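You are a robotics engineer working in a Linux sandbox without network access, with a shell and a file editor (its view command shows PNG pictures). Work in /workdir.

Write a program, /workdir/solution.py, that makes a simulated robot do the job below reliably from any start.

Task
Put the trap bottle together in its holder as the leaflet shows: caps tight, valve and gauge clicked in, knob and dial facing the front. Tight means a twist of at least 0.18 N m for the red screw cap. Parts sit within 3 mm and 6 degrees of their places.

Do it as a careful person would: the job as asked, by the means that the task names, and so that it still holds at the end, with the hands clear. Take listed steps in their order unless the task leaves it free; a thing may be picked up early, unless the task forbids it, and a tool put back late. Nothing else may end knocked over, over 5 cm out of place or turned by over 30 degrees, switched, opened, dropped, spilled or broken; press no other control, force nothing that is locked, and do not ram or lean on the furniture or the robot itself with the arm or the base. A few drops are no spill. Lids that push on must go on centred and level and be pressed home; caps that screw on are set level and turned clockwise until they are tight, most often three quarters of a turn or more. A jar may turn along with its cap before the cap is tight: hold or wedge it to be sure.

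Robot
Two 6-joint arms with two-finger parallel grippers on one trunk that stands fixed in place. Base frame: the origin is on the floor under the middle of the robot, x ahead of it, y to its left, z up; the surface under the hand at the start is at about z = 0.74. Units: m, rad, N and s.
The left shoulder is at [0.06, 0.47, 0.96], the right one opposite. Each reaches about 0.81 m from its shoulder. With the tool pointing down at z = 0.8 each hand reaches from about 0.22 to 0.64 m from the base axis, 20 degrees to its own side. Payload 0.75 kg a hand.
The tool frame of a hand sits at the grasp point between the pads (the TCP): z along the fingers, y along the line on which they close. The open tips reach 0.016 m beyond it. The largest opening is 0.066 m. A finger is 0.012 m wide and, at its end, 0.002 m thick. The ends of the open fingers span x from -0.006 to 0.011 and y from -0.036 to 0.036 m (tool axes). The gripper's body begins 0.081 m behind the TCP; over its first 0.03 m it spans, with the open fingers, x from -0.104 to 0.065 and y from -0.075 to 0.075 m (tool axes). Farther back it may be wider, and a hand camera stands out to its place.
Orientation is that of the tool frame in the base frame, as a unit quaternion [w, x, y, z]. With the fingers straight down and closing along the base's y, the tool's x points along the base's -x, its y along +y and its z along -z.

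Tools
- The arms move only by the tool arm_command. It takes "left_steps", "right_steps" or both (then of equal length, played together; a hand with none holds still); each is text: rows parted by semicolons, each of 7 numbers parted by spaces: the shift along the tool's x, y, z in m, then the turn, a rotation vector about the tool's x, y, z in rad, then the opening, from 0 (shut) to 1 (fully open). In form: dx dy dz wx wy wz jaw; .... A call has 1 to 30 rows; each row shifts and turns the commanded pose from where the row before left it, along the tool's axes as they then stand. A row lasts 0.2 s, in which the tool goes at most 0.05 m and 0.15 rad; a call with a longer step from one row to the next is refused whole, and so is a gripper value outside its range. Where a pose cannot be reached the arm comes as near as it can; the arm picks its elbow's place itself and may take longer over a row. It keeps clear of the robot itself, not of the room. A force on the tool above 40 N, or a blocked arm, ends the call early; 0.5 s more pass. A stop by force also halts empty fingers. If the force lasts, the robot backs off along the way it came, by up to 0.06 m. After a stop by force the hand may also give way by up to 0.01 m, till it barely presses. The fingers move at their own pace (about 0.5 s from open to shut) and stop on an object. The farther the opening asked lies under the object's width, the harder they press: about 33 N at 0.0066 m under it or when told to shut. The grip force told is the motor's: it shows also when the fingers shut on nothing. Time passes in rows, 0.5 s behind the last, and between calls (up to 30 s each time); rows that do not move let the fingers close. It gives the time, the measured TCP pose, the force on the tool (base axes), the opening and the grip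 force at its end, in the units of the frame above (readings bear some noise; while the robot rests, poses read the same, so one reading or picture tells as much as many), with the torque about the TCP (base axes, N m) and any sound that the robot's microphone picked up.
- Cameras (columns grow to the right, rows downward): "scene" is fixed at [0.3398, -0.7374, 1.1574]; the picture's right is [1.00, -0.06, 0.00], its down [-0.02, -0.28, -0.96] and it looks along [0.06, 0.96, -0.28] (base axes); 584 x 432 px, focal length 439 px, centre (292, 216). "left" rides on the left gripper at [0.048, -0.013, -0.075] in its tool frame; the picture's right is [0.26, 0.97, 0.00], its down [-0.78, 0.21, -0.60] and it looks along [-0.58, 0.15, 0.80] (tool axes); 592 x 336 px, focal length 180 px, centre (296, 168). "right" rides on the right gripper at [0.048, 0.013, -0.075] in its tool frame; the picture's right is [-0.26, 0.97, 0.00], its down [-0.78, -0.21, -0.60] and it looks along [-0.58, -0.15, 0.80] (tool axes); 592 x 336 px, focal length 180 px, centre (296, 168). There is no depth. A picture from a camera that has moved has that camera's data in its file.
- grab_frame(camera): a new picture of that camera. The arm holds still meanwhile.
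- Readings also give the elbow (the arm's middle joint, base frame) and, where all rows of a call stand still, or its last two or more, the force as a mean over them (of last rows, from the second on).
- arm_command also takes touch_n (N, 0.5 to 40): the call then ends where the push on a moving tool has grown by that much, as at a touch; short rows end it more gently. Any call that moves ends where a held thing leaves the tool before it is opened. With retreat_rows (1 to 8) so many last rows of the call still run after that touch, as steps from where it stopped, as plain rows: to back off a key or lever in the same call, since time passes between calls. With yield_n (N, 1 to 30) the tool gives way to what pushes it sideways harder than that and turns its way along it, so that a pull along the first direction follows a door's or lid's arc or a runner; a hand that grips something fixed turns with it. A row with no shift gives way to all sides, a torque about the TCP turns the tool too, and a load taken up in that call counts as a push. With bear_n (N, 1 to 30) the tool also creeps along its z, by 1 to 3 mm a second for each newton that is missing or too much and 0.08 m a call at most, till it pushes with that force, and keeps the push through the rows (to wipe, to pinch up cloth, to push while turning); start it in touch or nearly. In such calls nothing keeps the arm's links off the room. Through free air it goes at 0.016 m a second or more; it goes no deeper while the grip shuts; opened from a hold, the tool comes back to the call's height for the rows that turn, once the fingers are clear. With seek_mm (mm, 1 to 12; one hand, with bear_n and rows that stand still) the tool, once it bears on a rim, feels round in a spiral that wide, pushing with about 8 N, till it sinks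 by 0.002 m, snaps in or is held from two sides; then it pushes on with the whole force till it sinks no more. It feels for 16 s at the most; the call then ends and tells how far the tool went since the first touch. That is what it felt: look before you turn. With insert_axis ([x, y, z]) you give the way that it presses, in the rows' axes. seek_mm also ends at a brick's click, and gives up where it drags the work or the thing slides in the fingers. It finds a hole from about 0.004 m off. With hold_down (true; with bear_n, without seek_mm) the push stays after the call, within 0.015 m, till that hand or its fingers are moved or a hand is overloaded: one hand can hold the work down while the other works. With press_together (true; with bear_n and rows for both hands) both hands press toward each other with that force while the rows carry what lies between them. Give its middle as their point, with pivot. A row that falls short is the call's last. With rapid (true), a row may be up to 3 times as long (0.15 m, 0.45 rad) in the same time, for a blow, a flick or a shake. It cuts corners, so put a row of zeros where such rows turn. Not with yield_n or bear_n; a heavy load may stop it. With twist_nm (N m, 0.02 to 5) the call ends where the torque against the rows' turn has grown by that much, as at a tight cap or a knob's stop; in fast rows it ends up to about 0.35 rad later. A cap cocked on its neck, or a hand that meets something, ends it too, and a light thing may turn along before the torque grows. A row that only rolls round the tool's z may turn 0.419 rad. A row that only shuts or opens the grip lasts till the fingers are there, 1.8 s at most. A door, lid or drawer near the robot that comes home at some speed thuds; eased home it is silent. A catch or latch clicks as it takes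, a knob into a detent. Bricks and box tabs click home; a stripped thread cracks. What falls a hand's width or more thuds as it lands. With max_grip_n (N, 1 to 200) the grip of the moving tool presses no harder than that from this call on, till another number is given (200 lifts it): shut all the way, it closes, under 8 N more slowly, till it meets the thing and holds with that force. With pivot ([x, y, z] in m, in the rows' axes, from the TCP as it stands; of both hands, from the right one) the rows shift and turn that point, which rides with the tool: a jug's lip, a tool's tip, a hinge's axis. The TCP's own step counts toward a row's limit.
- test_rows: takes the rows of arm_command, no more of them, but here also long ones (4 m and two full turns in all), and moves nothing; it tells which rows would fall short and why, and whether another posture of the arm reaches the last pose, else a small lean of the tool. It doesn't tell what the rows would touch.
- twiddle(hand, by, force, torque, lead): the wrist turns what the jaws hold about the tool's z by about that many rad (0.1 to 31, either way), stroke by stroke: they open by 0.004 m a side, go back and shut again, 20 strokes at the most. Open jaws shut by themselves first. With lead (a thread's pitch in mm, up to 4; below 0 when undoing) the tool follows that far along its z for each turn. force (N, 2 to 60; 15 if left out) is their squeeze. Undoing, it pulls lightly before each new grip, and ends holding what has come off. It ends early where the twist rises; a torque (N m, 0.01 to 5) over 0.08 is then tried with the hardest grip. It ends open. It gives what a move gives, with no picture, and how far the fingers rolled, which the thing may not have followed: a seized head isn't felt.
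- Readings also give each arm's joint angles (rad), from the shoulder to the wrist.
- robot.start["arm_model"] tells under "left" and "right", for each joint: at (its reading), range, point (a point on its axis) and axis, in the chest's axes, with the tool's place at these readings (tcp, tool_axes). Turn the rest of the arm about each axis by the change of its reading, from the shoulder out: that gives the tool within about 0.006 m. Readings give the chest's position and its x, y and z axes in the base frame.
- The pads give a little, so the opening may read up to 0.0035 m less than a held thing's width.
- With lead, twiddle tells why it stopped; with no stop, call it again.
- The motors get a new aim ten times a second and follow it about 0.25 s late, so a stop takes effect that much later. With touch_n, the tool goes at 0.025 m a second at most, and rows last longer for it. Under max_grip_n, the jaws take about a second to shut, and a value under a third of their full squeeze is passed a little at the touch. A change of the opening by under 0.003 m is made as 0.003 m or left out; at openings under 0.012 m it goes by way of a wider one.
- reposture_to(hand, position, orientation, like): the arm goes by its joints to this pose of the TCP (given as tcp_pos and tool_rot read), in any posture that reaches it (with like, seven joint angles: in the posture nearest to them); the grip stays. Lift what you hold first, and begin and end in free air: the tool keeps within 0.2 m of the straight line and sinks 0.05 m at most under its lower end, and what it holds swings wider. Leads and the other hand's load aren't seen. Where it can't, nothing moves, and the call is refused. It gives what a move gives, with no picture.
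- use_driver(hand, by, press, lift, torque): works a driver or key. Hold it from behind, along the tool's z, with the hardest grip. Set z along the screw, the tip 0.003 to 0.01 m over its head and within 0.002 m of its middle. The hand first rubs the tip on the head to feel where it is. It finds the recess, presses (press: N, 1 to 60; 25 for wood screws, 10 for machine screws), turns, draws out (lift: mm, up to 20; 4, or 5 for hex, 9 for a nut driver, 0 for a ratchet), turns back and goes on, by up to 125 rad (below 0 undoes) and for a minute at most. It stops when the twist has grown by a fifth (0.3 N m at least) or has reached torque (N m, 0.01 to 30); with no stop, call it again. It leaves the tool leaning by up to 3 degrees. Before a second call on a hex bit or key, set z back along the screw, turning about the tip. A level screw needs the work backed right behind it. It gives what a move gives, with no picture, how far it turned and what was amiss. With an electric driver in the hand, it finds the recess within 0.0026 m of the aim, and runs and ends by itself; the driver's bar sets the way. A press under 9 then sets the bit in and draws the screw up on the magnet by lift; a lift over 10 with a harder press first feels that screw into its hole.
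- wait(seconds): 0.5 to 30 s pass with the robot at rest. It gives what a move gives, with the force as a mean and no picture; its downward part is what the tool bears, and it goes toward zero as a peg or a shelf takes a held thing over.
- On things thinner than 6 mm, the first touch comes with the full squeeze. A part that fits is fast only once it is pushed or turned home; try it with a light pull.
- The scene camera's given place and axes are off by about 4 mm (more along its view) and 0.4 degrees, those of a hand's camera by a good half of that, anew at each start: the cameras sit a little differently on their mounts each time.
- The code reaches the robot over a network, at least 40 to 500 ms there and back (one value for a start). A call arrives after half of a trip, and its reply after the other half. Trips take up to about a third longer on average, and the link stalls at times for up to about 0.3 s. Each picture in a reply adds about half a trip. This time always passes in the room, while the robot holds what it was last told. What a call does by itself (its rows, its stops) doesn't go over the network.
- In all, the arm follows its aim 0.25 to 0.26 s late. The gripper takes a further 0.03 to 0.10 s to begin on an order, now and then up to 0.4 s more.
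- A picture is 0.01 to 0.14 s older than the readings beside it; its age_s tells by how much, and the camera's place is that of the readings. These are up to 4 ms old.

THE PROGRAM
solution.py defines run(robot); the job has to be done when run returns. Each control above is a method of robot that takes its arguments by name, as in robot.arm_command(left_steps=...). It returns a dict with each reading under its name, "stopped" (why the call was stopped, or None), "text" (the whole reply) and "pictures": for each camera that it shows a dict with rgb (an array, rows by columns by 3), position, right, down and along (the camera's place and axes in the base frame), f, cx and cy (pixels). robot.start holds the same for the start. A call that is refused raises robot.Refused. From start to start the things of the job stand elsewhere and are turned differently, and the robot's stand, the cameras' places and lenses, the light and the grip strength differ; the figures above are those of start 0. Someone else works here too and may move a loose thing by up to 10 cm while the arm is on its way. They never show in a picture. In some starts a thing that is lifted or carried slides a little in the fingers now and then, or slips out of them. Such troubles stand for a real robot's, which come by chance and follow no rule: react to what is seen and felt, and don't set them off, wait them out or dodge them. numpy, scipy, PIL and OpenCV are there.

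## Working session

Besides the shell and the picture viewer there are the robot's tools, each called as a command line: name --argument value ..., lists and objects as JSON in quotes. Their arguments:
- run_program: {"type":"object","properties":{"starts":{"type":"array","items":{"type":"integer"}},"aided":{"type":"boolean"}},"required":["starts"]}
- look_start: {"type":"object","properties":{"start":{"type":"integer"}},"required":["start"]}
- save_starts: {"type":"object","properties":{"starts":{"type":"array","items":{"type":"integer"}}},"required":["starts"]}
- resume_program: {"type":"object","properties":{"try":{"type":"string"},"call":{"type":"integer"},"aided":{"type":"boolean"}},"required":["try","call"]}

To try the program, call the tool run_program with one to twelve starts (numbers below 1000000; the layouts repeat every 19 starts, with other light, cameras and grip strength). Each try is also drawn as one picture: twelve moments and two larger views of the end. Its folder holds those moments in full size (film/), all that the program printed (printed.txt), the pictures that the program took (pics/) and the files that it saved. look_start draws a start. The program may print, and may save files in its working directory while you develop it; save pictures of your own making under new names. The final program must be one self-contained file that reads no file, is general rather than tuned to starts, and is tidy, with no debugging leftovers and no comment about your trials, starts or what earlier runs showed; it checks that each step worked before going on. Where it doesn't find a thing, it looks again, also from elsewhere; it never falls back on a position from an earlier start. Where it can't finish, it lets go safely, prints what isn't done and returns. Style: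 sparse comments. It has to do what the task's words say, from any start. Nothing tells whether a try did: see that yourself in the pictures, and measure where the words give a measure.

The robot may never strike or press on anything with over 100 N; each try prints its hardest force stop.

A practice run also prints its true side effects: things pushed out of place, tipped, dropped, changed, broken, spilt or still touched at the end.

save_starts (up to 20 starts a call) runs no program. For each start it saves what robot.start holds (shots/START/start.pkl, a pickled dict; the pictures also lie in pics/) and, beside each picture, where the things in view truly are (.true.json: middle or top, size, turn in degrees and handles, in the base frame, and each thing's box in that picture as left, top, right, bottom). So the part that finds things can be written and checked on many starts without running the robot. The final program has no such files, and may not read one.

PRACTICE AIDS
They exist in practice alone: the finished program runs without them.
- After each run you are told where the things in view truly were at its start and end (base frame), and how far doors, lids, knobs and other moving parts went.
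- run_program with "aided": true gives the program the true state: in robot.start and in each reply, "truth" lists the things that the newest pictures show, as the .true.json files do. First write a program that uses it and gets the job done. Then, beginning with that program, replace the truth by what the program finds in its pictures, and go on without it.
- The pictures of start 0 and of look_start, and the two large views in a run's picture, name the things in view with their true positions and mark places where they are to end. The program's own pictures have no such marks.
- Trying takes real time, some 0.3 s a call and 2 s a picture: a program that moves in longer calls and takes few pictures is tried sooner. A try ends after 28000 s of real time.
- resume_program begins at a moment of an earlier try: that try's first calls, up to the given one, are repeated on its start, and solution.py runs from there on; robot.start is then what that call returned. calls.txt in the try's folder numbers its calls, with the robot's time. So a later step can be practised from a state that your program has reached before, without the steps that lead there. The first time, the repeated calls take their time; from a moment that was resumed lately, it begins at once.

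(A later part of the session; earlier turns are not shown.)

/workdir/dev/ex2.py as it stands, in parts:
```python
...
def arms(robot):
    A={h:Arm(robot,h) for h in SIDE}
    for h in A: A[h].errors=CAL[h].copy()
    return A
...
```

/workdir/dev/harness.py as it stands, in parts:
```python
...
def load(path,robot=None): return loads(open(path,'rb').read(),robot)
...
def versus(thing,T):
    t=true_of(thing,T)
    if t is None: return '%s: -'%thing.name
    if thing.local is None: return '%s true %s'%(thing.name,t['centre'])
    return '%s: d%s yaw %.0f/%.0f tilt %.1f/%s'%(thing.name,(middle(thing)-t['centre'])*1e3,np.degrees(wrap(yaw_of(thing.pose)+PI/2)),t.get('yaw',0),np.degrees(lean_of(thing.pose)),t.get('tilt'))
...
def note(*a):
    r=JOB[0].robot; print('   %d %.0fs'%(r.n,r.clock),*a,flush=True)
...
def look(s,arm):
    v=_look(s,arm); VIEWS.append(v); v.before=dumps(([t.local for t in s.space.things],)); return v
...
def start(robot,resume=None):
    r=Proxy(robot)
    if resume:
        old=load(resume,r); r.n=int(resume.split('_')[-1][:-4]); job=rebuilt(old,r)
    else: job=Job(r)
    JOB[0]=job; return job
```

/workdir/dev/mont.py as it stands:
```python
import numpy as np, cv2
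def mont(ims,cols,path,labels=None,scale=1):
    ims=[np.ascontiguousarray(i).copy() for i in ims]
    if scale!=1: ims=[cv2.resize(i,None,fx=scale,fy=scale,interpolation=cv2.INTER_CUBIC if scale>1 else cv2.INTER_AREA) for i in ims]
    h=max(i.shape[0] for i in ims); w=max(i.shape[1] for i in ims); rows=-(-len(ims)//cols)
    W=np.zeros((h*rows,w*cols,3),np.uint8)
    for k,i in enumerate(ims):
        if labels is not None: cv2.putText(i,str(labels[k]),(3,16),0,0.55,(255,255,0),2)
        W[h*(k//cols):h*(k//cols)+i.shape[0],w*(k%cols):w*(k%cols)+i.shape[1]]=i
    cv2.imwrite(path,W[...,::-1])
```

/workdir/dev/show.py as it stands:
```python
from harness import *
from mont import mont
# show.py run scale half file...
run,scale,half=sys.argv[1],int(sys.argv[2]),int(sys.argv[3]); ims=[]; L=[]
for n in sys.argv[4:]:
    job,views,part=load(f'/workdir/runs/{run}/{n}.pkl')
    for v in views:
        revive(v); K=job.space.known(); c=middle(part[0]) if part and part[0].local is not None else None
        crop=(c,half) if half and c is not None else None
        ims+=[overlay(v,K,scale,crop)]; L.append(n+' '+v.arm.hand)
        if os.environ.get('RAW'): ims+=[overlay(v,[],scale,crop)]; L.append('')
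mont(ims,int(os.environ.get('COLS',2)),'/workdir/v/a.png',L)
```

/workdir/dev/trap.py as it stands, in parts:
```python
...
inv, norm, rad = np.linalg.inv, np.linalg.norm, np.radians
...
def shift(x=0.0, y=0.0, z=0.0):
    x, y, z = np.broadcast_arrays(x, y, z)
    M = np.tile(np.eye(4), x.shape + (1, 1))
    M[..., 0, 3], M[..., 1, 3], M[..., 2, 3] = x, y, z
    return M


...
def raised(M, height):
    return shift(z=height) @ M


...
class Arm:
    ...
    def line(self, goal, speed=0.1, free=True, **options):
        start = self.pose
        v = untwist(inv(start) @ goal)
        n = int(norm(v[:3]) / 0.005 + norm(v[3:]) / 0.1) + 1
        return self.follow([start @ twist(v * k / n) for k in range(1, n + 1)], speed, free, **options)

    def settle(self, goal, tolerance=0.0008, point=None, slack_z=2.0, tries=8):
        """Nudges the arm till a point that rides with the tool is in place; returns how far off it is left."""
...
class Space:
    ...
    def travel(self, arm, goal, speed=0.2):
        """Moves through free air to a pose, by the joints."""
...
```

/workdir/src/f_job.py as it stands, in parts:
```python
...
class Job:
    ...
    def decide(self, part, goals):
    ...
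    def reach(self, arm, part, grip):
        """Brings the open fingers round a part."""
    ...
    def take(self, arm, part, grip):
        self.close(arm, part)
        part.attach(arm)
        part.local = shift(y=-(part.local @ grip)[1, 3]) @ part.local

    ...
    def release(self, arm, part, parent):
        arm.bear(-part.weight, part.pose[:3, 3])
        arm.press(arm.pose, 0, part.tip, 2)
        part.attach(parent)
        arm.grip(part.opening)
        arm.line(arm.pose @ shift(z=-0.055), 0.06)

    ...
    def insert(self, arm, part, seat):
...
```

```bash
cd /workdir; cat runs/025_start0/printed.txt | cut -c1-240
```

```text
   218 336s confirm left cap like 0.45 moved [ 0.4  0.5  0.5  5.4 -6.7 12. ]
         truth left cap: d[-1.2  1.6  0.5] yaw -88/-168 tilt 0.6/0
   220 338s confirm left cap like 0.41 moved [ 0.2 -0.2 -0.1 -8.4 -9.  -1.7]
         truth left cap: d[-1.3  1.7  0.4] yaw -88/-168 tilt 1.0/0
   226 348s stroke 0 turned 90 depth 8.0 [-6.7  2.8  4.9] [-22. -15.  11.] None
   230 359s stroke 1 turned 90 depth 7.2 [-5.9  1.1  3.5] [-14. -11.   4.] None
   234 369s stroke 2 turned 90 depth 6.3 [-5.   2.8  3. ] [-6. -9.  8.] None
   238 380s stroke 3 turned 89 depth 5.4 [-5.7  2.9  3. ] [-20. -17.  12.] None
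   242 390s stroke 4 turned 89 depth 4.6 [-5.2  2.6  2.2] [-17. -30.  11.] None
   246 401s stroke 5 turned 89 depth 3.7 [-7.2  3.7  3.9] [-13. -25.   6.] None
   250 411s stroke 6 turned 89 depth 2.8 [-6.8  3.6  3.4] [ -9. -19.   6.] None
   254 422s stroke 7 turned 89 depth 1.9 [-6.1  2.6  2.5] [-17. -21.   8.] None
   258 433s stroke 8 turned 90 depth 1.1 [-6.8  1.9  3. ] [-19.  -9.   8.] None
   262 446s stroke 9 turned 90 depth 0.2 [-5.9  2.5  3.5] [  0. -25.  12.] None
   266 459s stroke 10 turned 89 depth 0.0 [-4.4  0.8  2.7] [  3. -10.  36.] None
   270 471s stroke 11 turned 90 depth 0.0 [-4.7  0.2  2.4] [ 0.  1. 12.] None
   274 484s stroke 12 turned 89 depth 0.0 [-4.4 -0.7  1.9] [ -9. -14.  35.] None
   278 496s stroke 13 turned 89 depth 0.0 [-3.5  1.   1.7] [ -2. -11.  37.] None
   281 500s measure left cap agree [[0.64, 226.01]] change [-0.1  0.4 -0.2 -2.  -3.6  0. ] off [-0.1  0.4 -0.2 -2.  -3.6  0. ]
         truth left cap: d[-0.6  2.4  0.8] yaw -93/-15 tilt 0.3/0 | bottle: d[-1.5  2.   0.3] yaw -93/-93 tilt 0.1/0
== stage 281 after left cap, clock 500, real 393
   281 500s decide right cap left lean 30 goal
   284 506s confirm right cap like 0.71 moved [ 0.1 -0.8  0.  -0.   0.   0. ]
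         truth right cap: d[-2.7  1.   0.7] yaw 90/-49 tilt 0.0/0
   286 508s confirm right cap like 0.70 moved [ 0.  0.  0. -0.  0. -0.]
         truth right cap: d[-2.7  1.   0.7] yaw 90/-49 tilt 0.0/0
== stage 292 after right cap, clock 515, real 416
   292 515s decide right cap left lean 30 goal
   299 533s measure right cap agree [[0.63, 294.58], [0.61, 125.84]] change [ 0.5  0.3 -0.   0.8 16.7 -0. ] off [  -0.6    0.3   58.3  -11.6   12.7 1314.5]
         truth right cap: d[-0.7  2.2  0.6] yaw -18/-156 tilt 0.9/0 | bottle: d[-2.   1.7  0.7] yaw -93/-93 tilt 0.1/0
   309 543s lower right cap settled 0.4 to 24.0 [ 1.   0.  26.4] [1.2 0.1 0.8]
   310 545s lower right cap settled 0.4 to 13.0 [ 0.2 -0.5 15.1] [ 0.5 -0.3  2.2]
   311 546s lower right cap settled 0.8 to 7.0 [ 0.3 -0.9 10.8] [-0.2  2.2  5.5]
   316 549s measure right cap agree [[0.71, 234.71], [0.67, 170.2]] change [-0.2 -0.  -0.6  6.2 10.9 -0. ] off [  -0.    -0.2    8.4   -1.8   13.4 1309. ]
         truth right cap: d[-1.2  1.7  0.9] yaw -18/-159 tilt 0.7/0 | bottle: d[-2.   2.6  0.7] yaw -93/-93 tilt 0.1/0
== stage 316 after right cap, clock 549, real 489
   321 565s confirm right cap like 0.50 moved [-0.2 -0.2 -0.8  3.  -6.3  5.3]
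         truth right cap: d[-0.8  1.7  0. ] yaw -93/-159 tilt 0.5/0
   323 567s confirm right cap like 0.48 moved [ 0.8  0.3  0.9 -6.9 -5.  -1.9]
         truth right cap: d[-1.6  1.3  0.9] yaw -93/-159 tilt 0.8/0
   329 576s stroke 0 turned 89 depth 7.4 [-4.7  3.5  0.4] [  1. -10.  12.] None
   334 587s stroke 1 turned 90 depth 6.6 [-5.9  4.8  1.7] [-1. -1.  6.] None
   338 597s stroke 2 turned 89 depth 5.7 [-6.3  6.3  2.5] [-2. 20.  9.] None
   342 606s stroke 3 turned 89 depth 4.8 [-4.8  5.1  0.5] [ -9. -16.   7.] None
   346 616s stroke 4 turned 89 depth 4.0 [-4.2  4.   1.9] [ 5. 19.  7.] None
   350 626s stroke 5 turned 89 depth 3.1 [-5.6  3.8  0.9] [-5. 22.  6.] None
   354 635s stroke 6 turned 89 depth 2.2 [-4.4  3.9  1.2] [-14.  16.   9.] None
   359 646s stroke 7 turned 89 depth 1.4 [-5.8  5.6  1.9] [-6.  7.  9.] None
   363 658s stroke 8 turned 90 depth 0.5 [-7.1  5.6  0. ] [ -7. -20.   4.] None
   367 669s stroke 9 turned 89 depth 0.0 [-5.   5.7  0.7] [ -8. -11.  13.] None
      [371 680s] stopped in row 18 (left hand): the held thing left the tool; the commanded pose is now the measured one
   371 680s stroke 10 turned 65 depth 0.0 [ 1.3 -1.6  2. ] [13.  4. -1.] stopped in row 18 (left hand): the held thing left the tool; the commanded pose is now the measured one
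      [376 690s] stopped in row 15 (left hand): the held thing left the tool; the commanded pose is now the measured one
   376 690s stroke 11 turned 53 depth 0.0 [-2.2 -0.4  1. ] [8. 6. 4.] stopped in row 15 (left hand): the held thing left the tool; the commanded pose is now the measured one
      [382 702s] stopped in row 19 (left hand): the held thing left the tool; the commanded pose is now the measured one
   382 702s stroke 12 turned 68 depth 0.0 [0.4 0.8 0.1] [-5.  0. -2.] stopped in row 19 (left hand): the held thing left the tool; the commanded pose is now the measured one
   385 705s measure right cap agree [[0.69, 233.19]] change [ -0.7  -0.1  -0.5   5.1 -10.9  -0. ] off [ -0.7  -0.1  -0.5   5.1 -10.9  -0. ]
         truth right cap: d[-0.9  2.4  1.2] yaw -89/15 tilt 0.8/0 | bottle: d[-2.1  2.6  1. ] yaw -89/-89 tilt 0.1/0
== stage 385 after right cap, clock 705, real 863
   385 705s decide valve left lean 35 goal
   388 709s confirm valve like 0.63 moved [-0.4  0.9 -0.   3.9  3.5 29.2]
         truth valve: d[-1.4 -0.4  0.6] yaw -95/-97 tilt 0.3/0
   390 711s confirm valve like 0.64 moved [-0.3 -0.2  0.1 -2.9  0.7  6. ]
         truth valve: d[-1.1 -0.3  0.6] yaw -95/-97 tilt 0.1/0
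== stage 395 after valve, clock 717, real 880
   395 717s decide valve left lean 35 goal
   403 730s measure valve agree [[0.19, 394.63], [0.16, 297.85]] change [   1.8   -1.5    0.8 -138.6   24.8  -30. ] off [   2.8    6.6   34.1 -122.2   38.1  -43.3]
         truth valve: d[-2.7 -1.6 19.4] yaw -92/-82 tilt 7.3/14 | bottle: d[-0.9  2.7  0.3] yaw -89/-89 tilt 0.1/0
   409 735s measure valve agree [[0.25, 332.04], [0.08, 299.84]] change [  1.5   1.2  -3.3  14.3 -35.7   4.1] off [  4.2  11.6  25.5  29.7 -32.5 -11.6]
         truth valve: d[-3.6 -4.2 11.3] yaw -90/-80 tilt 2.6/15 | bottle: d[-0.8  1.8  0. ] yaw -89/-89 tilt 0.1/0
   413 738s measure valve agree [[0.22, 334.82], [0.14, 296.95]] change [  0.3  -1.4   3.  -79.   28.9 -49.9] off [ -0.2  -1.1  28.8 -83.6  34.2 -56.1]
         truth valve: d[-1.   2.3 10.8] yaw -92/-81 tilt 5.2/5 | bottle: d[-0.1  2.  -0.2] yaw -89/-89 tilt 0.1/0
   423 748s lower valve settled 2.2 to 4.0 [ 0.6 -1.7  9.2] [-1.6  0.8 -3.5]
   424 749s press 6 sunk 4.5 [-2.3 -1.2  4.7] [-1.8  1.8 -3.4]
   425 750s press 11 sunk 5.2 [-2.3 -0.9  4. ] [-4.1  3.2  5.3]
   426 752s press 16 sunk 6.9 [-0.7  2.1  2.3] [-3.6  5.  12.8]
   427 753s press 20 sunk 7.5 [-0.1  3.6  1.7] [-5.2  7.1 17.5]
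   428 754s press 24 sunk 8.6 [-0.2  5.3  0.6] [-4.8  8.1 23.2]
   429 755s press 28 sunk 9.4 [-0.6  6.2 -0.2] [-9.2  9.6 25.6]
   430 756s press 32 sunk 9.8 [-1.1  6.7 -0.6] [-9.5 10.5 32.2]
   435 760s measure valve agree [[0.2, 289.75], [0.2, 283.93]] change [  2.8   3.9  -0.2 -11.5  45.  156. ] off [  2.8   3.9   2.8 -11.1  45.  141.4]
         truth valve: d[ 1.1  4.7 -6.8] yaw -84/-82 tilt 2.6/19 | bottle: d[-0.7  2.   0.3] yaw -92/-93 tilt 0.1/0
== stage 435 after valve, clock 760, real 1006
   435 760s decide valve left lean 33 goal
   439 768s confirm valve like 0.41 moved [-0.2 -0.4  5.5 33.7  1.5 44.6]
         truth valve: d[ 1.   5.2 -1.4] yaw -82/-82 tilt 3.1/19
   441 770s confirm valve like 0.38 moved [-0.2  0.5  0.1 15.4 25.5 26.3]
         truth valve: d[ 0.8  4.7 -1.5] yaw -80/-82 tilt 4.8/19
   450 785s press 6 sunk -0.0 [-3.6 -2.7  8. ] [-4.3  2.6  7.7]
   451 786s press 11 sunk 0.1 [-3.3 -2.4  7.9] [-3.5  2.5 14.9]
   452 787s press 16 sunk 0.2 [-3.2 -2.4  7.8] [-3.6  0.4 18.1]
   453 788s press 20 sunk 0.2 [-3.2 -2.4  7.8] [-4.3  2.  21.4]
   454 790s press 24 sunk 0.3 [-3.1 -2.3  7.7] [-3.1  0.5 25. ]
   455 791s press 28 sunk 0.4 [-3.1 -2.4  7.6] [-3.4  1.1 30. ]
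   456 792s press 32 sunk 0.4 [-3.1 -2.4  7.6] [-1.8  0.8 32.6]
   461 796s measure valve agree [[0.31, 264.22], [0.23, 294.1]] change [  1.6   1.1   7.  -57.2  51.6  76.4] off [  1.3   1.4  10.  -62.2  45.9 273.3]
         truth valve: d[ 0.3  5.1 -0.7] yaw -76/-84 tilt 4.4/16 | bottle: d[-1.5  1.9  0.3] yaw -92/-92 tilt 0.1/0
== stage 461 after valve, clock 796, real 1077
   461 796s decide valve left lean 31 goal
   465 803s confirm valve like 0.43 moved [  0.2  -0.3   0.4  28.7 -14.3  -9.9]
         truth valve: d[ 0.1  5.8 -0.2] yaw -77/-84 tilt 2.7/16
   467 805s confirm valve like 0.37 moved [  0.2   0.7   0.4   1.3  19.8 -25.7]
         truth valve: d[-0.3  5.3  0. ] yaw -78/-84 tilt 3.6/16
   478 821s press 6 sunk 1.0 [-1.6 -1.1  9.8] [-2.7  0.4  8.7]
   479 822s press 11 sunk 1.1 [-1.3 -1.2  9.6] [-1.9  1.3 14.6]
   480 824s press 16 sunk 1.2 [-1.3 -1.2  9.5] [-2.   1.  17.1]
   481 825s press 20 sunk 1.3 [-1.3 -1.2  9.5] [ 0.5 -0.8 22. ]
   482 826s press 24 sunk 1.4 [-1.1 -1.3  9.4] [-1.   0.5 24.1]
   483 827s press 28 sunk 1.4 [-1.2 -1.2  9.4] [-0.6 -0.3 29. ]
   484 828s press 32 sunk 1.5 [-1.  -1.3  9.2] [-0.6  0.  32.6]
   489 832s measure valve agree [[0.35, 285.73], [0.35, 289.76]] change [  0.6   0.5   8.4 -27.1  52.    9.9] off [  0.5   0.6  11.4 -33.1  48.6 242.3]
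         truth valve: d[-0.2  4.3  0.6] yaw -78/-85 tilt 3.3/10 | bottle: d[-1.6  1.7  0.3] yaw -92/-92 tilt 0.1/0
== stage 489 after valve, clock 832, real 1159
   489 832s decide valve left lean 32 goal
   493 840s confirm valve like 0.46 moved [  0.2   1.    0.2 -91.8  35.9 -79.2]
         truth valve: d[-0.6  2.4  0.4] yaw -82/-85 tilt 8.5/10
   495 842s confirm valve like 0.44 moved [  0.2   0.8  -0.7 -24.2  13.  -16.8]
         truth valve: d[-0.8  1.4 -0.5] yaw -83/-85 tilt 10.1/10
   505 858s press 6 sunk 4.4 [-0.4 -0.4  6.4] [ 4.3 -2.9  8.9]
   506 860s press 11 sunk 4.5 [-0.7 -1.2  6.2] [-2.8  2.2 14.9]
   507 861s press 16 sunk 4.6 [-0.7 -1.1  6.1] [-1.5 -0.3 18.3]
   508 862s press 20 sunk 4.9 [-0.8 -1.2  5.8] [-0.9 -1.6 22.4]
   509 863s press 24 sunk 5.4 [-0.8 -1.3  5.3] [ 0.8 -2.1 24.3]
   510 864s press 28 sunk 6.4 [-1.1 -1.6  4.3] [ 0.4 -2.5 27.7]
   511 866s press 32 sunk 7.1 [-1.5 -1.8  3.6] [-2.7 -1.1 30.4]
   516 870s measure valve agree [[0.54, 229.3], [0.52, 286.03]] change [  0.3   0.2   1.5 -30.1  42.1 -44.7] off [  0.2   0.2   4.5 -33.   40.   92.9]
         truth valve: d[-1.7  2.2 -0.1] yaw -86/-87 tilt 2.9/3 | bottle: d[-1.3  1.9  0.3] yaw -92/-92 tilt 0.1/0
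== stage 516 after valve, clock 870, real 1267
   516 870s decide valve left lean 33 goal
   520 877s confirm valve like 0.46 moved [ 0.1  0.2 -0.2  4.6 -4.   8.8]
         truth valve: d[-1.7  2.  -0.3] yaw -86/-87 tilt 2.6/3
   522 879s confirm valve like 0.43 moved [ -0.2  -0.7   0.2 -13.8   6.7  29.7]
         truth valve: d[-1.6  2.3 -0.2] yaw -84/-87 tilt 3.4/3
   528 893s press 6 sunk 0.2 [ 1.4 -1.4  4.1] [ 0.  -0.1  6.7]
   529 894s press 11 sunk 0.3 [ 1.6 -1.6  3.9] [ 2.2 -1.8 14.3]
   530 896s press 16 sunk 0.5 [ 1.2 -1.6  3.8] [-0.6  0.8 17.6]
      [531 897s]  heard: snap
   531 897s press 20 sunk 4.3 [ 0.8 -1.1 -0.1] [ 2.  -1.9 16.5]
   536 901s measure valve agree [[0.58, 309.41], [0.59, 364.31]] change [-0.5 -0.1 -2.4 -8.6 -1.7 10.9] off [ -0.4  -0.1   0.6  -8.5  -2.3 142.5]
         truth valve: d[-1.4  1.7 -0.3] yaw -83/-85 tilt 0.5/0 | bottle: d[-2.5  2.   0.7] yaw -91/-92 tilt 0.1/0
== stage 536 after valve, clock 901, real 1358
Traceback (most recent call last):
  File "solution.py", line 5, in run
    for p in job.parts: job.install(p)
                        ~~~~~~~~~~~^^^
  File "/workdir/dev/trap.py", line 1358, in install
    raise Failed("the %s is not in its place" % part.name)
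trap.Failed: the valve is not in its place
```

```bash
cd /workdir/dev; RAW=1 COLS=4 python show.py 025_start0 3 70 confirm_390 measure_403 measure_413 measure_435 && sed -n 385,405p ../runs/025_start0/calls.txt; ls ../runs/025_start0/pics | head -5
```

```text
385 705.0 s grab_frame
386 706.2 s arm_command
387 708.9 s arm_command
388 709.0 s grab_frame
389 710.6 s arm_command
390 710.7 s grab_frame
391 711.6 s arm_command
392 713.4 s arm_command
393 714.4 s arm_command
394 715.4 s arm_command
395 717.0 s arm_command
396 720.6 s arm_command
397 726.8 s arm_command
398 727.8 s arm_command
399 728.6 s arm_command
400 729.4 s arm_command
401 730.2 s arm_command
402 730.2 s grab_frame
403 730.5 s grab_frame
404 732.2 s arm_command
405 733.0 s arm_command
249_right.json
249_right.png
254_left.json
254_left.png
256_left.json
```

View /workdir/v/a.png

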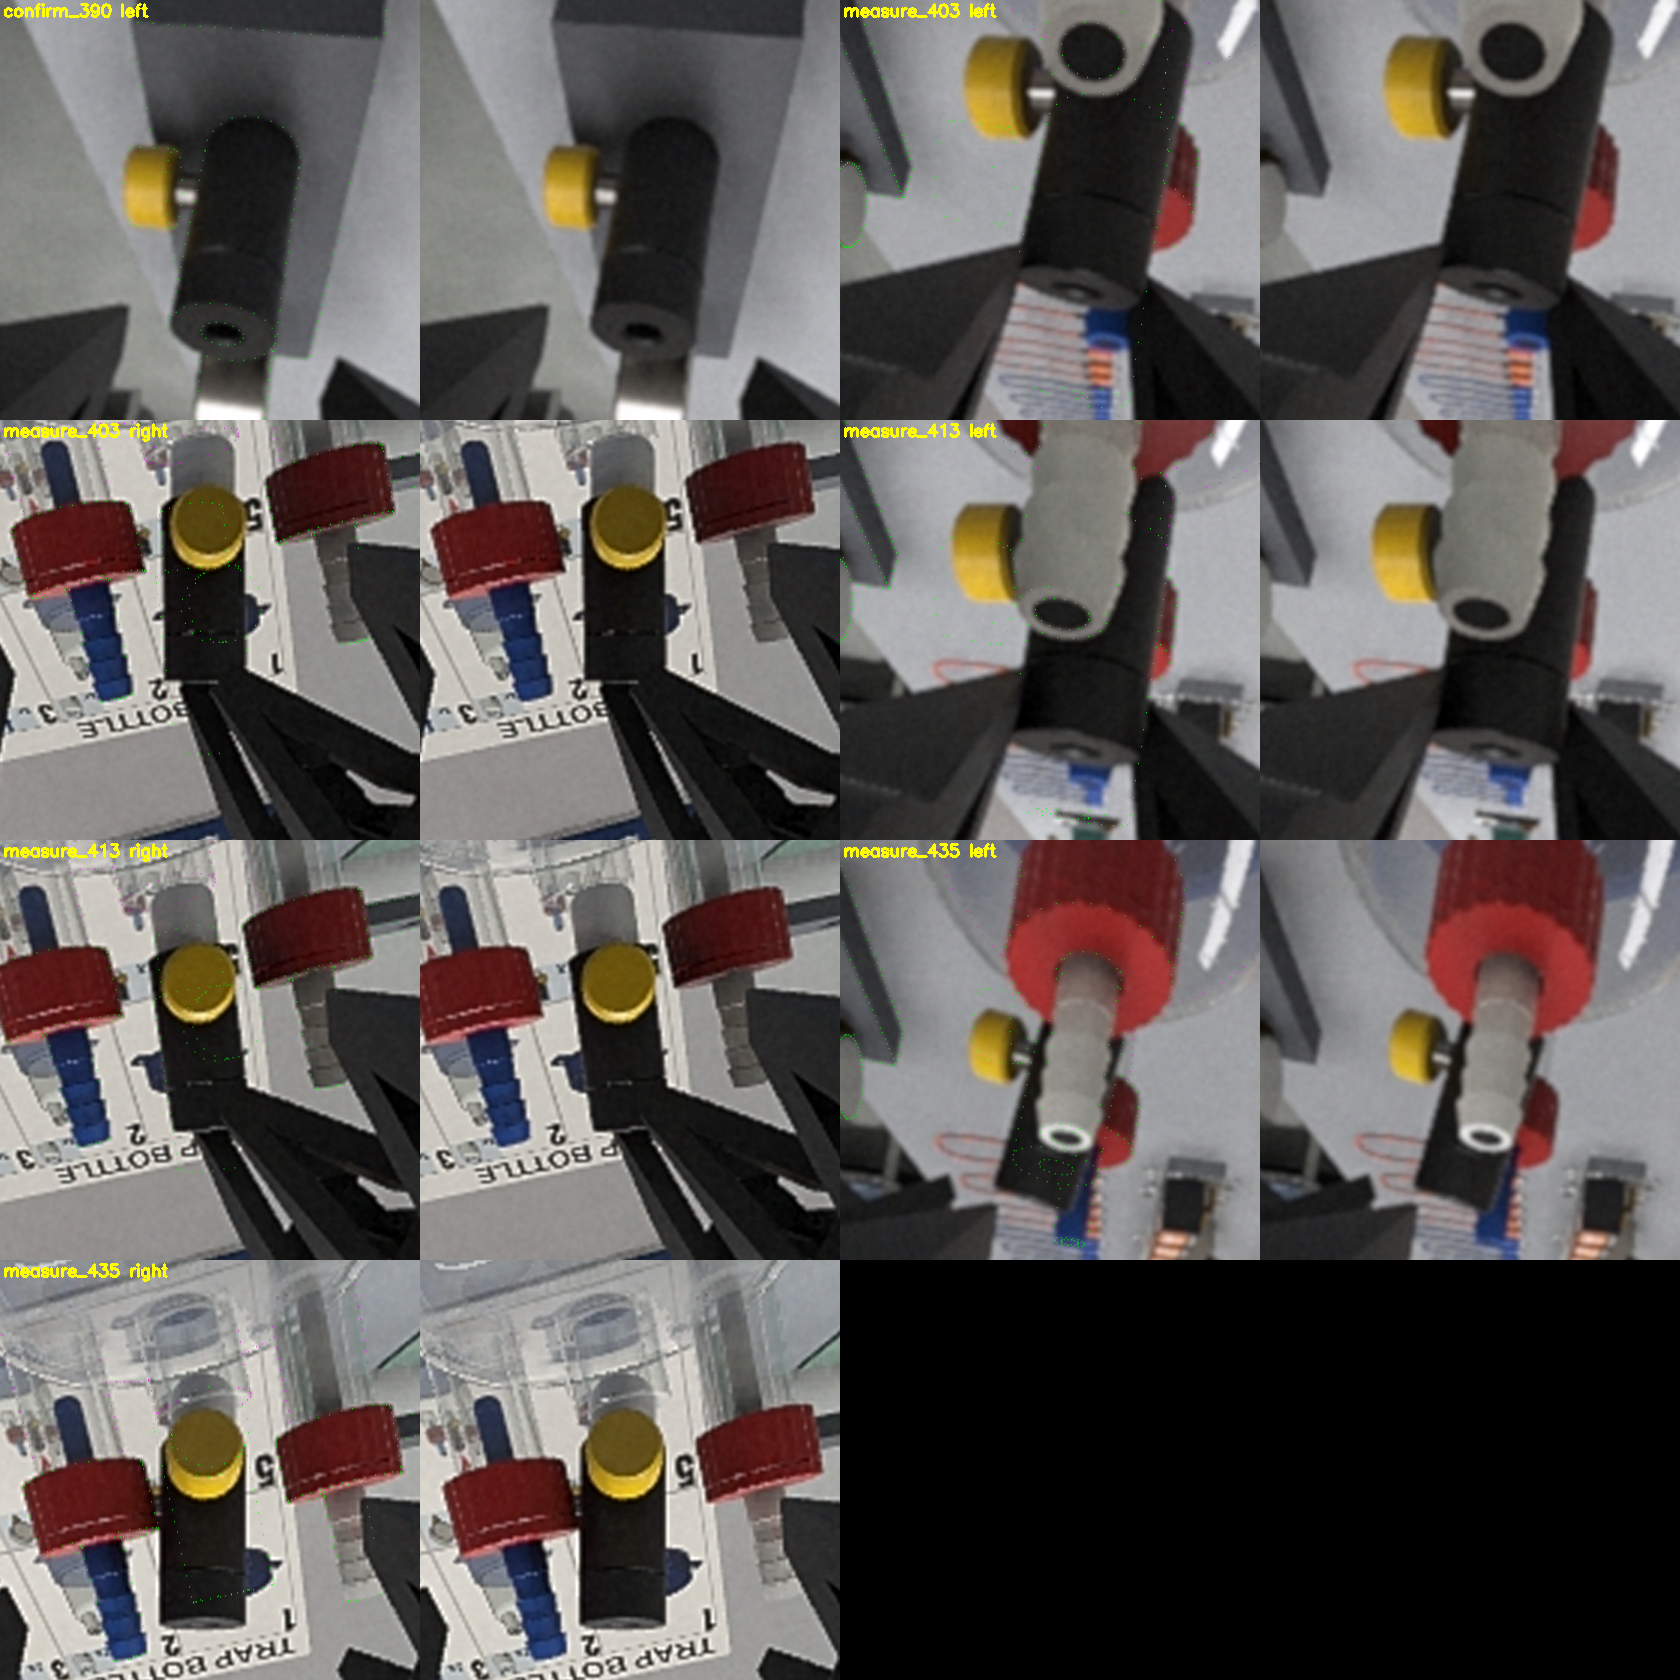

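```bash
cd /workdir; cat > solution.py <<'EOF'
import sys; sys.path.insert(0,'/workdir/dev')
from harness import *
def run(robot):
    job=start(robot,'/workdir/runs/023_start0/stage_42.pkl')
    b=job.bottle; keep=b.local; 
    def tell(tag,arm,p):
        v=job.look(arm); note(tag,'gap %.1f'%(arm.gap*1e3),'grip',arm.reply[arm.hand+'_finger_force'],arm.force,versus(p,v.truth))
    for p in job.parts[5:]:
        home=p.pose
        arm,grip=job.decide(p,[home])[:2]
        job.reach(arm,p,grip); job.take(arm,p,grip); tell('closed',arm,p)
        for k in range(2):
            arm.line(raised(arm.pose,0.008),0.05); tell('lift',arm,p)
        arm.line(raised(arm.pose,0.025),0.05); tell('lift',arm,p)
        at=arm.pose
        for k in range(3):
            job.space.travel(arm,raised(at,0.1),0.15); tell('up',arm,p)
            job.space.travel(arm,shift(0.08,0.1,0.12)@at,0.15); tell('over',arm,p)
        job.space.travel(arm,at,0.15); tell('back',arm,p)
        arm.settle(raised(home,0.02)@inv(p.local)); arm.line(home@inv(p.local),0.03,free=False); tell('down',arm,p)
        job.release(arm,p,job.loose[1])
EOF
```

```text
(no output)
```

resume_program --try "023_start0" --call 42 --aided true

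```text
start 0: the program ran to its end; ended at 184 s after 85 calls; force stops 0; side effects: none; picture: runs/026_start0/film.png
truly, at the start (base frame, m): three-neck bottle middle [0.486, -0.144, 0.81], turned 141.0 degrees; long dip tube middle [0.581, 0.229, 0.833], turned -95.0 degrees; short outlet tube middle [0.577, 0.177, 0.876], turned -95.0 degrees; red screw cap middle [0.328, 0.199, 0.749], turned -49.0 degrees; red screw cap middle [0.393, 0.218, 0.749], turned -49.0 degrees; vent valve middle [0.305, -0.025, 0.782], turned -97.0 degrees; vacuum gauge middle [0.305, -0.091, 0.789], turned -97.0 degrees; fitting block middle [0.309, -0.061, 0.753], turned -97.0 degrees; yellow vial middle [0.46, 0.815, 0.774], turned -90.0 degrees; blue vial middle [0.512, 0.815, 0.774], turned -90.0 degrees; orange lead middle [0.359, -0.302, 0.743]; orange plug middle [0.451, -0.279, 0.746], turned 90.0 degrees; tap block middle [0.538, 0.75, 0.749], turned -90.0 degrees; cartridge block middle [0.538, 0.685, 0.749], turned -90.0 degrees; vial block middle [0.538, 0.815, 0.749], turned -90.0 degrees; red vial middle [0.564, 0.815, 0.774], turned -90.0 degrees
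truly, at the end (base frame, m): three-neck bottle middle [0.486, -0.144, 0.81], turned 141.0 degrees; long dip tube middle [0.581, 0.229, 0.833], turned -95.0 degrees; short outlet tube middle [0.577, 0.177, 0.876], turned -95.0 degrees; red screw cap middle [0.393, 0.218, 0.749], turned -49.0 degrees; vent valve middle [0.303, -0.026, 0.782], turned -100.0 degrees; vacuum gauge middle [0.31, -0.085, 0.8], turned -96.0 degrees; fitting block middle [0.307, -0.064, 0.753], turned -98.0 degrees; orange lead middle [0.359, -0.302, 0.743]; orange plug middle [0.451, -0.279, 0.746], turned 90.0 degrees; orange plug middle [0.451, -0.326, 0.746], turned 90.0 degrees; orange plug middle [0.451, -0.374, 0.746], turned 90.0 degrees; orange plug middle [0.451, -0.421, 0.746], turned 90.0 degrees; cartridge block middle [0.538, 0.685, 0.749], turned -90.0 degrees; yellow vial middle [0.46, 0.815, 0.774], turned -90.0 degrees; tap block middle [0.538, 0.75, 0.749], turned -90.0 degrees; blue vial middle [0.512, 0.815, 0.774], turned -90.0 degrees
s lift gap 22.6 grip 33.5 [ 0.5  0.2 -2.8] valve: d[-0.2 -0.5 -0.2] yaw -95/-97 tilt 0.4/1
   60 114s lift gap 22.6 grip 32.7 [-0.1  0.3 -1.8] valve: d[-0.9 -0.3 -0.4] yaw -95/-97 tilt 0.6/1
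   62 115s up gap 22.6 grip 32.5 [ 0.1 -0.6 -3.1] valve: d[-0.1  0.2 -0.7] yaw -95/-97 tilt 0.9/2
   64 117s over gap 22.6 grip 32.8 [ 5.4 -4.3  0.1] valve: d[-0.6  0.1 -0.2] yaw -94/-96 tilt 1.3/2
   66 120s up gap 22.6 grip 33.5 [-4.1  4.5 -1.4] valve: d[-0.2 -0.6 -0.7] yaw -95/-97 tilt 0.4/1
   68 122s over gap 22.6 grip 33.5 [ 5.  -4.6 -0.1] valve: d[-0.4 -0.1 -0.8] yaw -95/-97 tilt 0.7/1
   70 124s up gap 22.6 grip 33.2 [-3.6  4.5 -0.8] valve: d[-0.3 -0.6  0.2] yaw -95/-97 tilt 0.2/1
   72 126s over gap 22.6 grip 32.9 [ 4.8 -5.3 -0.4] valve: d[-0.1 -0.1 -0.7] yaw -95/-97 tilt 0.9/2
   74 128s back gap 22.6 grip 33.6 [0.6 0.1 1.3] valve: d[-0.6 -0.3 -0.1] yaw -95/-98 tilt 0.6/1
   77 130s down gap 22.6 grip 33.1 [0.6 0.  1.3] valve: d[-0.4 -0.9 -0.4] yaw -97/-99 tilt 0.2/1
   80 134s decide gauge right lean 51 goal
   84 144s confirm gauge like 0.48 moved [ 0.  -0.5  0.1  2.5  2.5  7.7]
         truth gauge: d[-0.7  0.8  0.5] yaw -95/-97 tilt 0.6/0
   86 146s confirm gauge like 0.43 moved [-0.4  0.1  0.2 -2.4  2.7 -8.2]
         truth gauge: d[-0.4  0.6  0.8] yaw -95/-97 tilt 0.6/0
   96 154s closed gap 21.1 grip 33.0 [-2.1 -1.7  2. ] gauge: d[-1.1 -1.2  0.4] yaw -95/-97 tilt 0.7/0
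   98 156s lift gap 21.1 grip 32.8 [ 3.6  3.7 -4.1] gauge: d[-1.6 -1.1  0.7] yaw -95/-97 tilt 0.8/0
   100 157s lift gap 21.1 grip 33.4 [ 2.3  2.7 -2.6] gauge: d[-1.6 -1.1  0.7] yaw -95/-96 tilt 0.9/0
   102 158s lift gap 21.1 grip 33.0 [-0.3 -0.4 -2.7] gauge: d[-1.4 -1.8  0.8] yaw -94/-96 tilt 1.1/0
   104 160s up gap 21.1 grip 33.4 [-0.8  0.2 -3.1] gauge: d[-1.7 -1.   0.5] yaw -94/-96 tilt 1.1/0
   106 162s over gap 21.1 grip 32.6 [-2.  -3.  -0.3] gauge: d[-1.7 -1.   0.6] yaw -94/-95 tilt 2.0/2
   108 164s up gap 21.1 grip 33.1 [ 2.   2.8 -1.2] gauge: d[-1.2 -0.8  0.4] yaw -95/-96 tilt 1.2/0
   110 167s over gap 21.1 grip 33.1 [-1.9 -2.6  0.1] gauge: d[-1.3 -1.   0.3] yaw -94/-96 tilt 1.5/1
   112 169s up gap 21.1 grip 32.8 [ 2.2  3.3 -1.9] gauge: d[-1.7 -1.3  0.4] yaw -94/-96 tilt 1.0/0
   114 171s over gap 21.1 grip 33.0 [-2.6 -3.  -0.5] gauge: d[-0.9 -0.8 -0. ] yaw -94/-95 tilt 1.5/1
   116 173s back gap 21.1 grip 33.5 [-0.1  0.6  1. ] gauge: d[-1.6 -1.2  0.3] yaw -94/-96 tilt 1.1/1
   124 180s down gap 21.1 grip 32.7 [-4.4 -4.7 13.3] gauge: d[-1.4 -1.6  0.1] yaw -95/-96 tilt 2.5/0
```

```bash
cd /workdir; head -12 runs/026_start0/printed.txt | cut -c1-200; for d in runs/022_start*; do stat -c '%y %n' $d/solution.py $d/calls.txt; tail -1 $d/calls.txt; done; for d in runs/02[3-6]_*; do stat -c '%y %n' $d/solution.py $d/calls.txt;  tail -1 $d/calls.txt; done
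```

```text
   42 0s decide valve left lean 35 goal
   46 103s confirm valve like 0.60 moved [-0.3  0.8 -0.1  8.5  0.8 21.2]
         truth valve: d[-1.4 -0.1  0.6] yaw -96/-97 tilt 0.5/0
   48 104s confirm valve like 0.58 moved [-0.  -0.1  0.1 -2.1  2.  12. ]
         truth valve: d[-1.4 -0.2  0.6] yaw -95/-97 tilt 0.4/0
   54 110s closed gap 22.6 grip 32.8 [-0.3  0.1 -0.8] valve: d[-1.  -0.5 -0.1] yaw -95/-97 tilt 0.4/1
   56 111s lift gap 22.6 grip 33.5 [-1.   0.  -1.5] valve: d[-0.3 -0.3  0.3] yaw -95/-97 tilt 0.3/1
   58 112s lift gap 22.6 grip 33.5 [ 0.5  0.2 -2.8] valve: d[-0.2 -0.5 -0.2] yaw -95/-97 tilt 0.4/1
   60 114s lift gap 22.6 grip 32.7 [-0.1  0.3 -1.8] valve: d[-0.9 -0.3 -0.4] yaw -95/-97 tilt 0.6/1
   62 115s up gap 22.6 grip 32.5 [ 0.1 -0.6 -3.1] valve: d[-0.1  0.2 -0.7] yaw -95/-97 tilt 0.9/2
   64 117s over gap 22.6 grip 32.8 [ 5.4 -4.3  0.1] valve: d[-0.6  0.1 -0.2] yaw -94/-96 tilt 1.3/2
   66 120s up gap 22.6 grip 33.5 [-4.1  4.5 -1.4] valve: d[-0.2 -0.6 -0.7] yaw -95/-97 tilt 0.4/1
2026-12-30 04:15:11.706077775 +0000 runs/022_start0/solution.py
1970-01-01 00:00:00.000000000 +0000 runs/022_start0/calls.txt
47 105.7 s arm_command
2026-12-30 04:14:50.244114554 +0000 runs/022_start1/solution.py
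1970-01-01 00:00:00.000000000 +0000 runs/022_start1/calls.txt
47 113.2 s arm_command
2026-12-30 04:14:50.352254345 +0000 runs/022_start2/solution.py
1970-01-01 00:00:00.000000000 +0000 runs/022_start2/calls.txt
47 116.4 s arm_command
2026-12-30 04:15:12.439926559 +0000 runs/022_start3/solution.py
1970-01-01 00:00:00.000000000 +0000 runs/022_start3/calls.txt
47 112.8 s arm_command
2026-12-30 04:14:50.471075232 +0000 runs/022_start4/solution.py
1970-01-01 00:00:00.000000000 +0000 runs/022_start4/calls.txt
47 103.6 s arm_command
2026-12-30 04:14:50.019930120 +0000 runs/022_start5/solution.py
1970-01-01 00:00:00.000000000 +0000 runs/022_start5/calls.txt
47 102.9 s arm_command
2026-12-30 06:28:08.294195570 +0000 runs/023_start0/solution.py
1970-01-01 00:00:00.000000000 +0000 runs/023_start0/calls.txt
199 324.4 s arm_command
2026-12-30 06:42:19.145162335 +0000 runs/024_start0/solution.py
1970-01-01 00:00:00.000000000 +0000 runs/024_start0/calls.txt
842 1880.4 s grab_frame
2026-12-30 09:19:13.482195169 +0000 runs/025_start0/solution.py
1970-01-01 00:00:00.000000000 +0000 runs/025_start0/calls.txt
536 900.9 s grab_frame
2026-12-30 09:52:23.345593542 +0000 runs/026_start0/solution.py
1970-01-01 00:00:00.000000000 +0000 runs/026_start0/calls.txt
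127 184.3 s arm_command
```

```bash
cd /workdir/dev; python - <<'EOF'
from harness import *
job,views,part=load('/workdir/runs/025_start0/measure_281.pkl')
for t in views[0].truth: print(t)
print(job.arms[0].reply['text'])
EOF
```

```text
{'name': 'three-neck bottle', 'centre': [0.468, 0.09, 0.816], 'size': [0.113, 0.14, 0.14], 'yaw': -93.0, 'tilt': 0, 'foot_top_z': [0.746, 0.886]}
{'name': 'long dip tube', 'centre': [0.483, 0.126, 0.847], 'size': [0.023, 0.023, 0.158], 'yaw': -94.0, 'tilt': 0, 'foot_top_z': [0.768, 0.926]}
{'name': 'short outlet tube', 'centre': [0.479, 0.052, 0.89], 'size': [0.023, 0.023, 0.072], 'yaw': -94.0, 'tilt': 0, 'foot_top_z': [0.854, 0.926]}
{'name': 'red screw cap', 'centre': [0.328, 0.199, 0.749], 'size': [0.034, 0.034, 0.019], 'yaw': -49.0, 'tilt': 0, 'foot_top_z': [0.74, 0.759]}
{'name': 'red screw cap', 'centre': [0.483, 0.126, 0.883], 'size': [0.034, 0.034, 0.019], 'yaw': -15.0, 'tilt': 0, 'foot_top_z': [0.874, 0.893]}
{'name': 'vent valve', 'centre': [0.305, -0.025, 0.782], 'size': [0.024, 0.04, 0.067], 'yaw': -97.0, 'tilt': 0, 'foot_top_z': [0.749, 0.816]}
{'name': 'vacuum gauge', 'centre': [0.305, -0.091, 0.789], 'size': [0.048, 0.022, 0.068], 'yaw': -97.0, 'tilt': 0, 'foot_top_z': [0.755, 0.823]}
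{'name': 'tube stand', 'centre': [0.579, 0.203, 0.806], 'size': [0.11, 0.07, 0.132], 'yaw': -95.0, 'tilt': 0, 'foot_top_z': [0.74, 0.872]}
{'name': 'orange lead', 'centre': [0.359, -0.492, 0.743], 'corners': [[0.307, -0.474, 0.742], [0.307, -0.511, 0.742], [0.429, -0.516, 0.746], [0.429, -0.469, 0.746]], 'top_z': 0.747}
{'name': 'orange plug', 'centre': [0.451, -0.469, 0.746], 'size': [0.013, 0.013, 0.048], 'yaw': 90.0, 'tilt': 90, 'foot_top_z': [0.74, 0.753]}
{'name': 'orange lead', 'centre': [0.359, -0.397, 0.743], 'corners': [[0.307, -0.379, 0.742], [0.307, -0.416, 0.742], [0.429, -0.421, 0.746], [0.429, -0.374, 0.746]], 'top_z': 0.747}
{'name': 'leaflet', 'centre': [0.771, -0.013, 0.873], 'size': [0.42, 0.193, 0.265], 'yaw': -79.0, 'tilt': 0, 'foot_top_z': [0.74, 1.005]}
{'name': 'fitting block', 'centre': [0.309, -0.061, 0.753], 'size': [0.13, 0.05, 0.026], 'yaw': -97.0, 'tilt': 0, 'foot_top_z': [0.74, 0.766]}
{'name': 'orange plug', 'centre': [0.451, -0.421, 0.746], 'size': [0.013, 0.013, 0.048], 'yaw': 90.0, 'tilt': 90, 'foot_top_z': [0.74, 0.753]}
{'name': 'orange plug', 'centre': [0.451, -0.374, 0.746], 'size': [0.013, 0.013, 0.048], 'yaw': 90.0, 'tilt': 90, 'foot_top_z': [0.74, 0.753]}
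{'name': 'orange lead', 'centre': [0.359, -0.302, 0.743], 'corners': [[0.307, -0.284, 0.742], [0.307, -0.321, 0.742], [0.429, -0.326, 0.746], [0.429, -0.279, 0.746]], 'top_z': 0.747}
clock: 499.6
left_tcp_pos: [0.4952, 0.1574, 0.9379]
left_tool_rot: [0.151, 0.781, 0.573, -0.199]
left_contact_force: [0.3, -1.0, -2.8]
left_ft_torque: [-0.07, -0.05, -0.02]
left_finger_gap: 0.0484
left_finger_force: 0.2
left_joint angles: [0.443, 0.6, 0.0, 1.176, 0.517, 1.316, -1.553]
left_elbow: [0.2571, 0.3761, 1.174]
right_tcp_pos: [0.3227, -0.5523, 1.0419]
right_tool_rot: [0.093, 0.007, 0.995, -0.027]
right_contact_force: [0.4, 0.7, -0.1]
right_ft_torque: [0.01, -0.02, -0.02]
right_finger_gap: 0.0657
right_finger_force: 0.2
right_joint angles: [-0.305, -0.401, 0.0, 2.044, 0.003, 1.307, -0.293]
right_elbow: [0.0001, -0.4509, 1.2591]
left joints allow a turn about the tool's z of: [1.396, -4.538]
chest position: [-0.0002, -0.0, 0.9601]
chest axes: [[1.0, 0.0, 0.0], [0.0, 1.0, 0.0], [0.0, 0.0, 1.0]]
```

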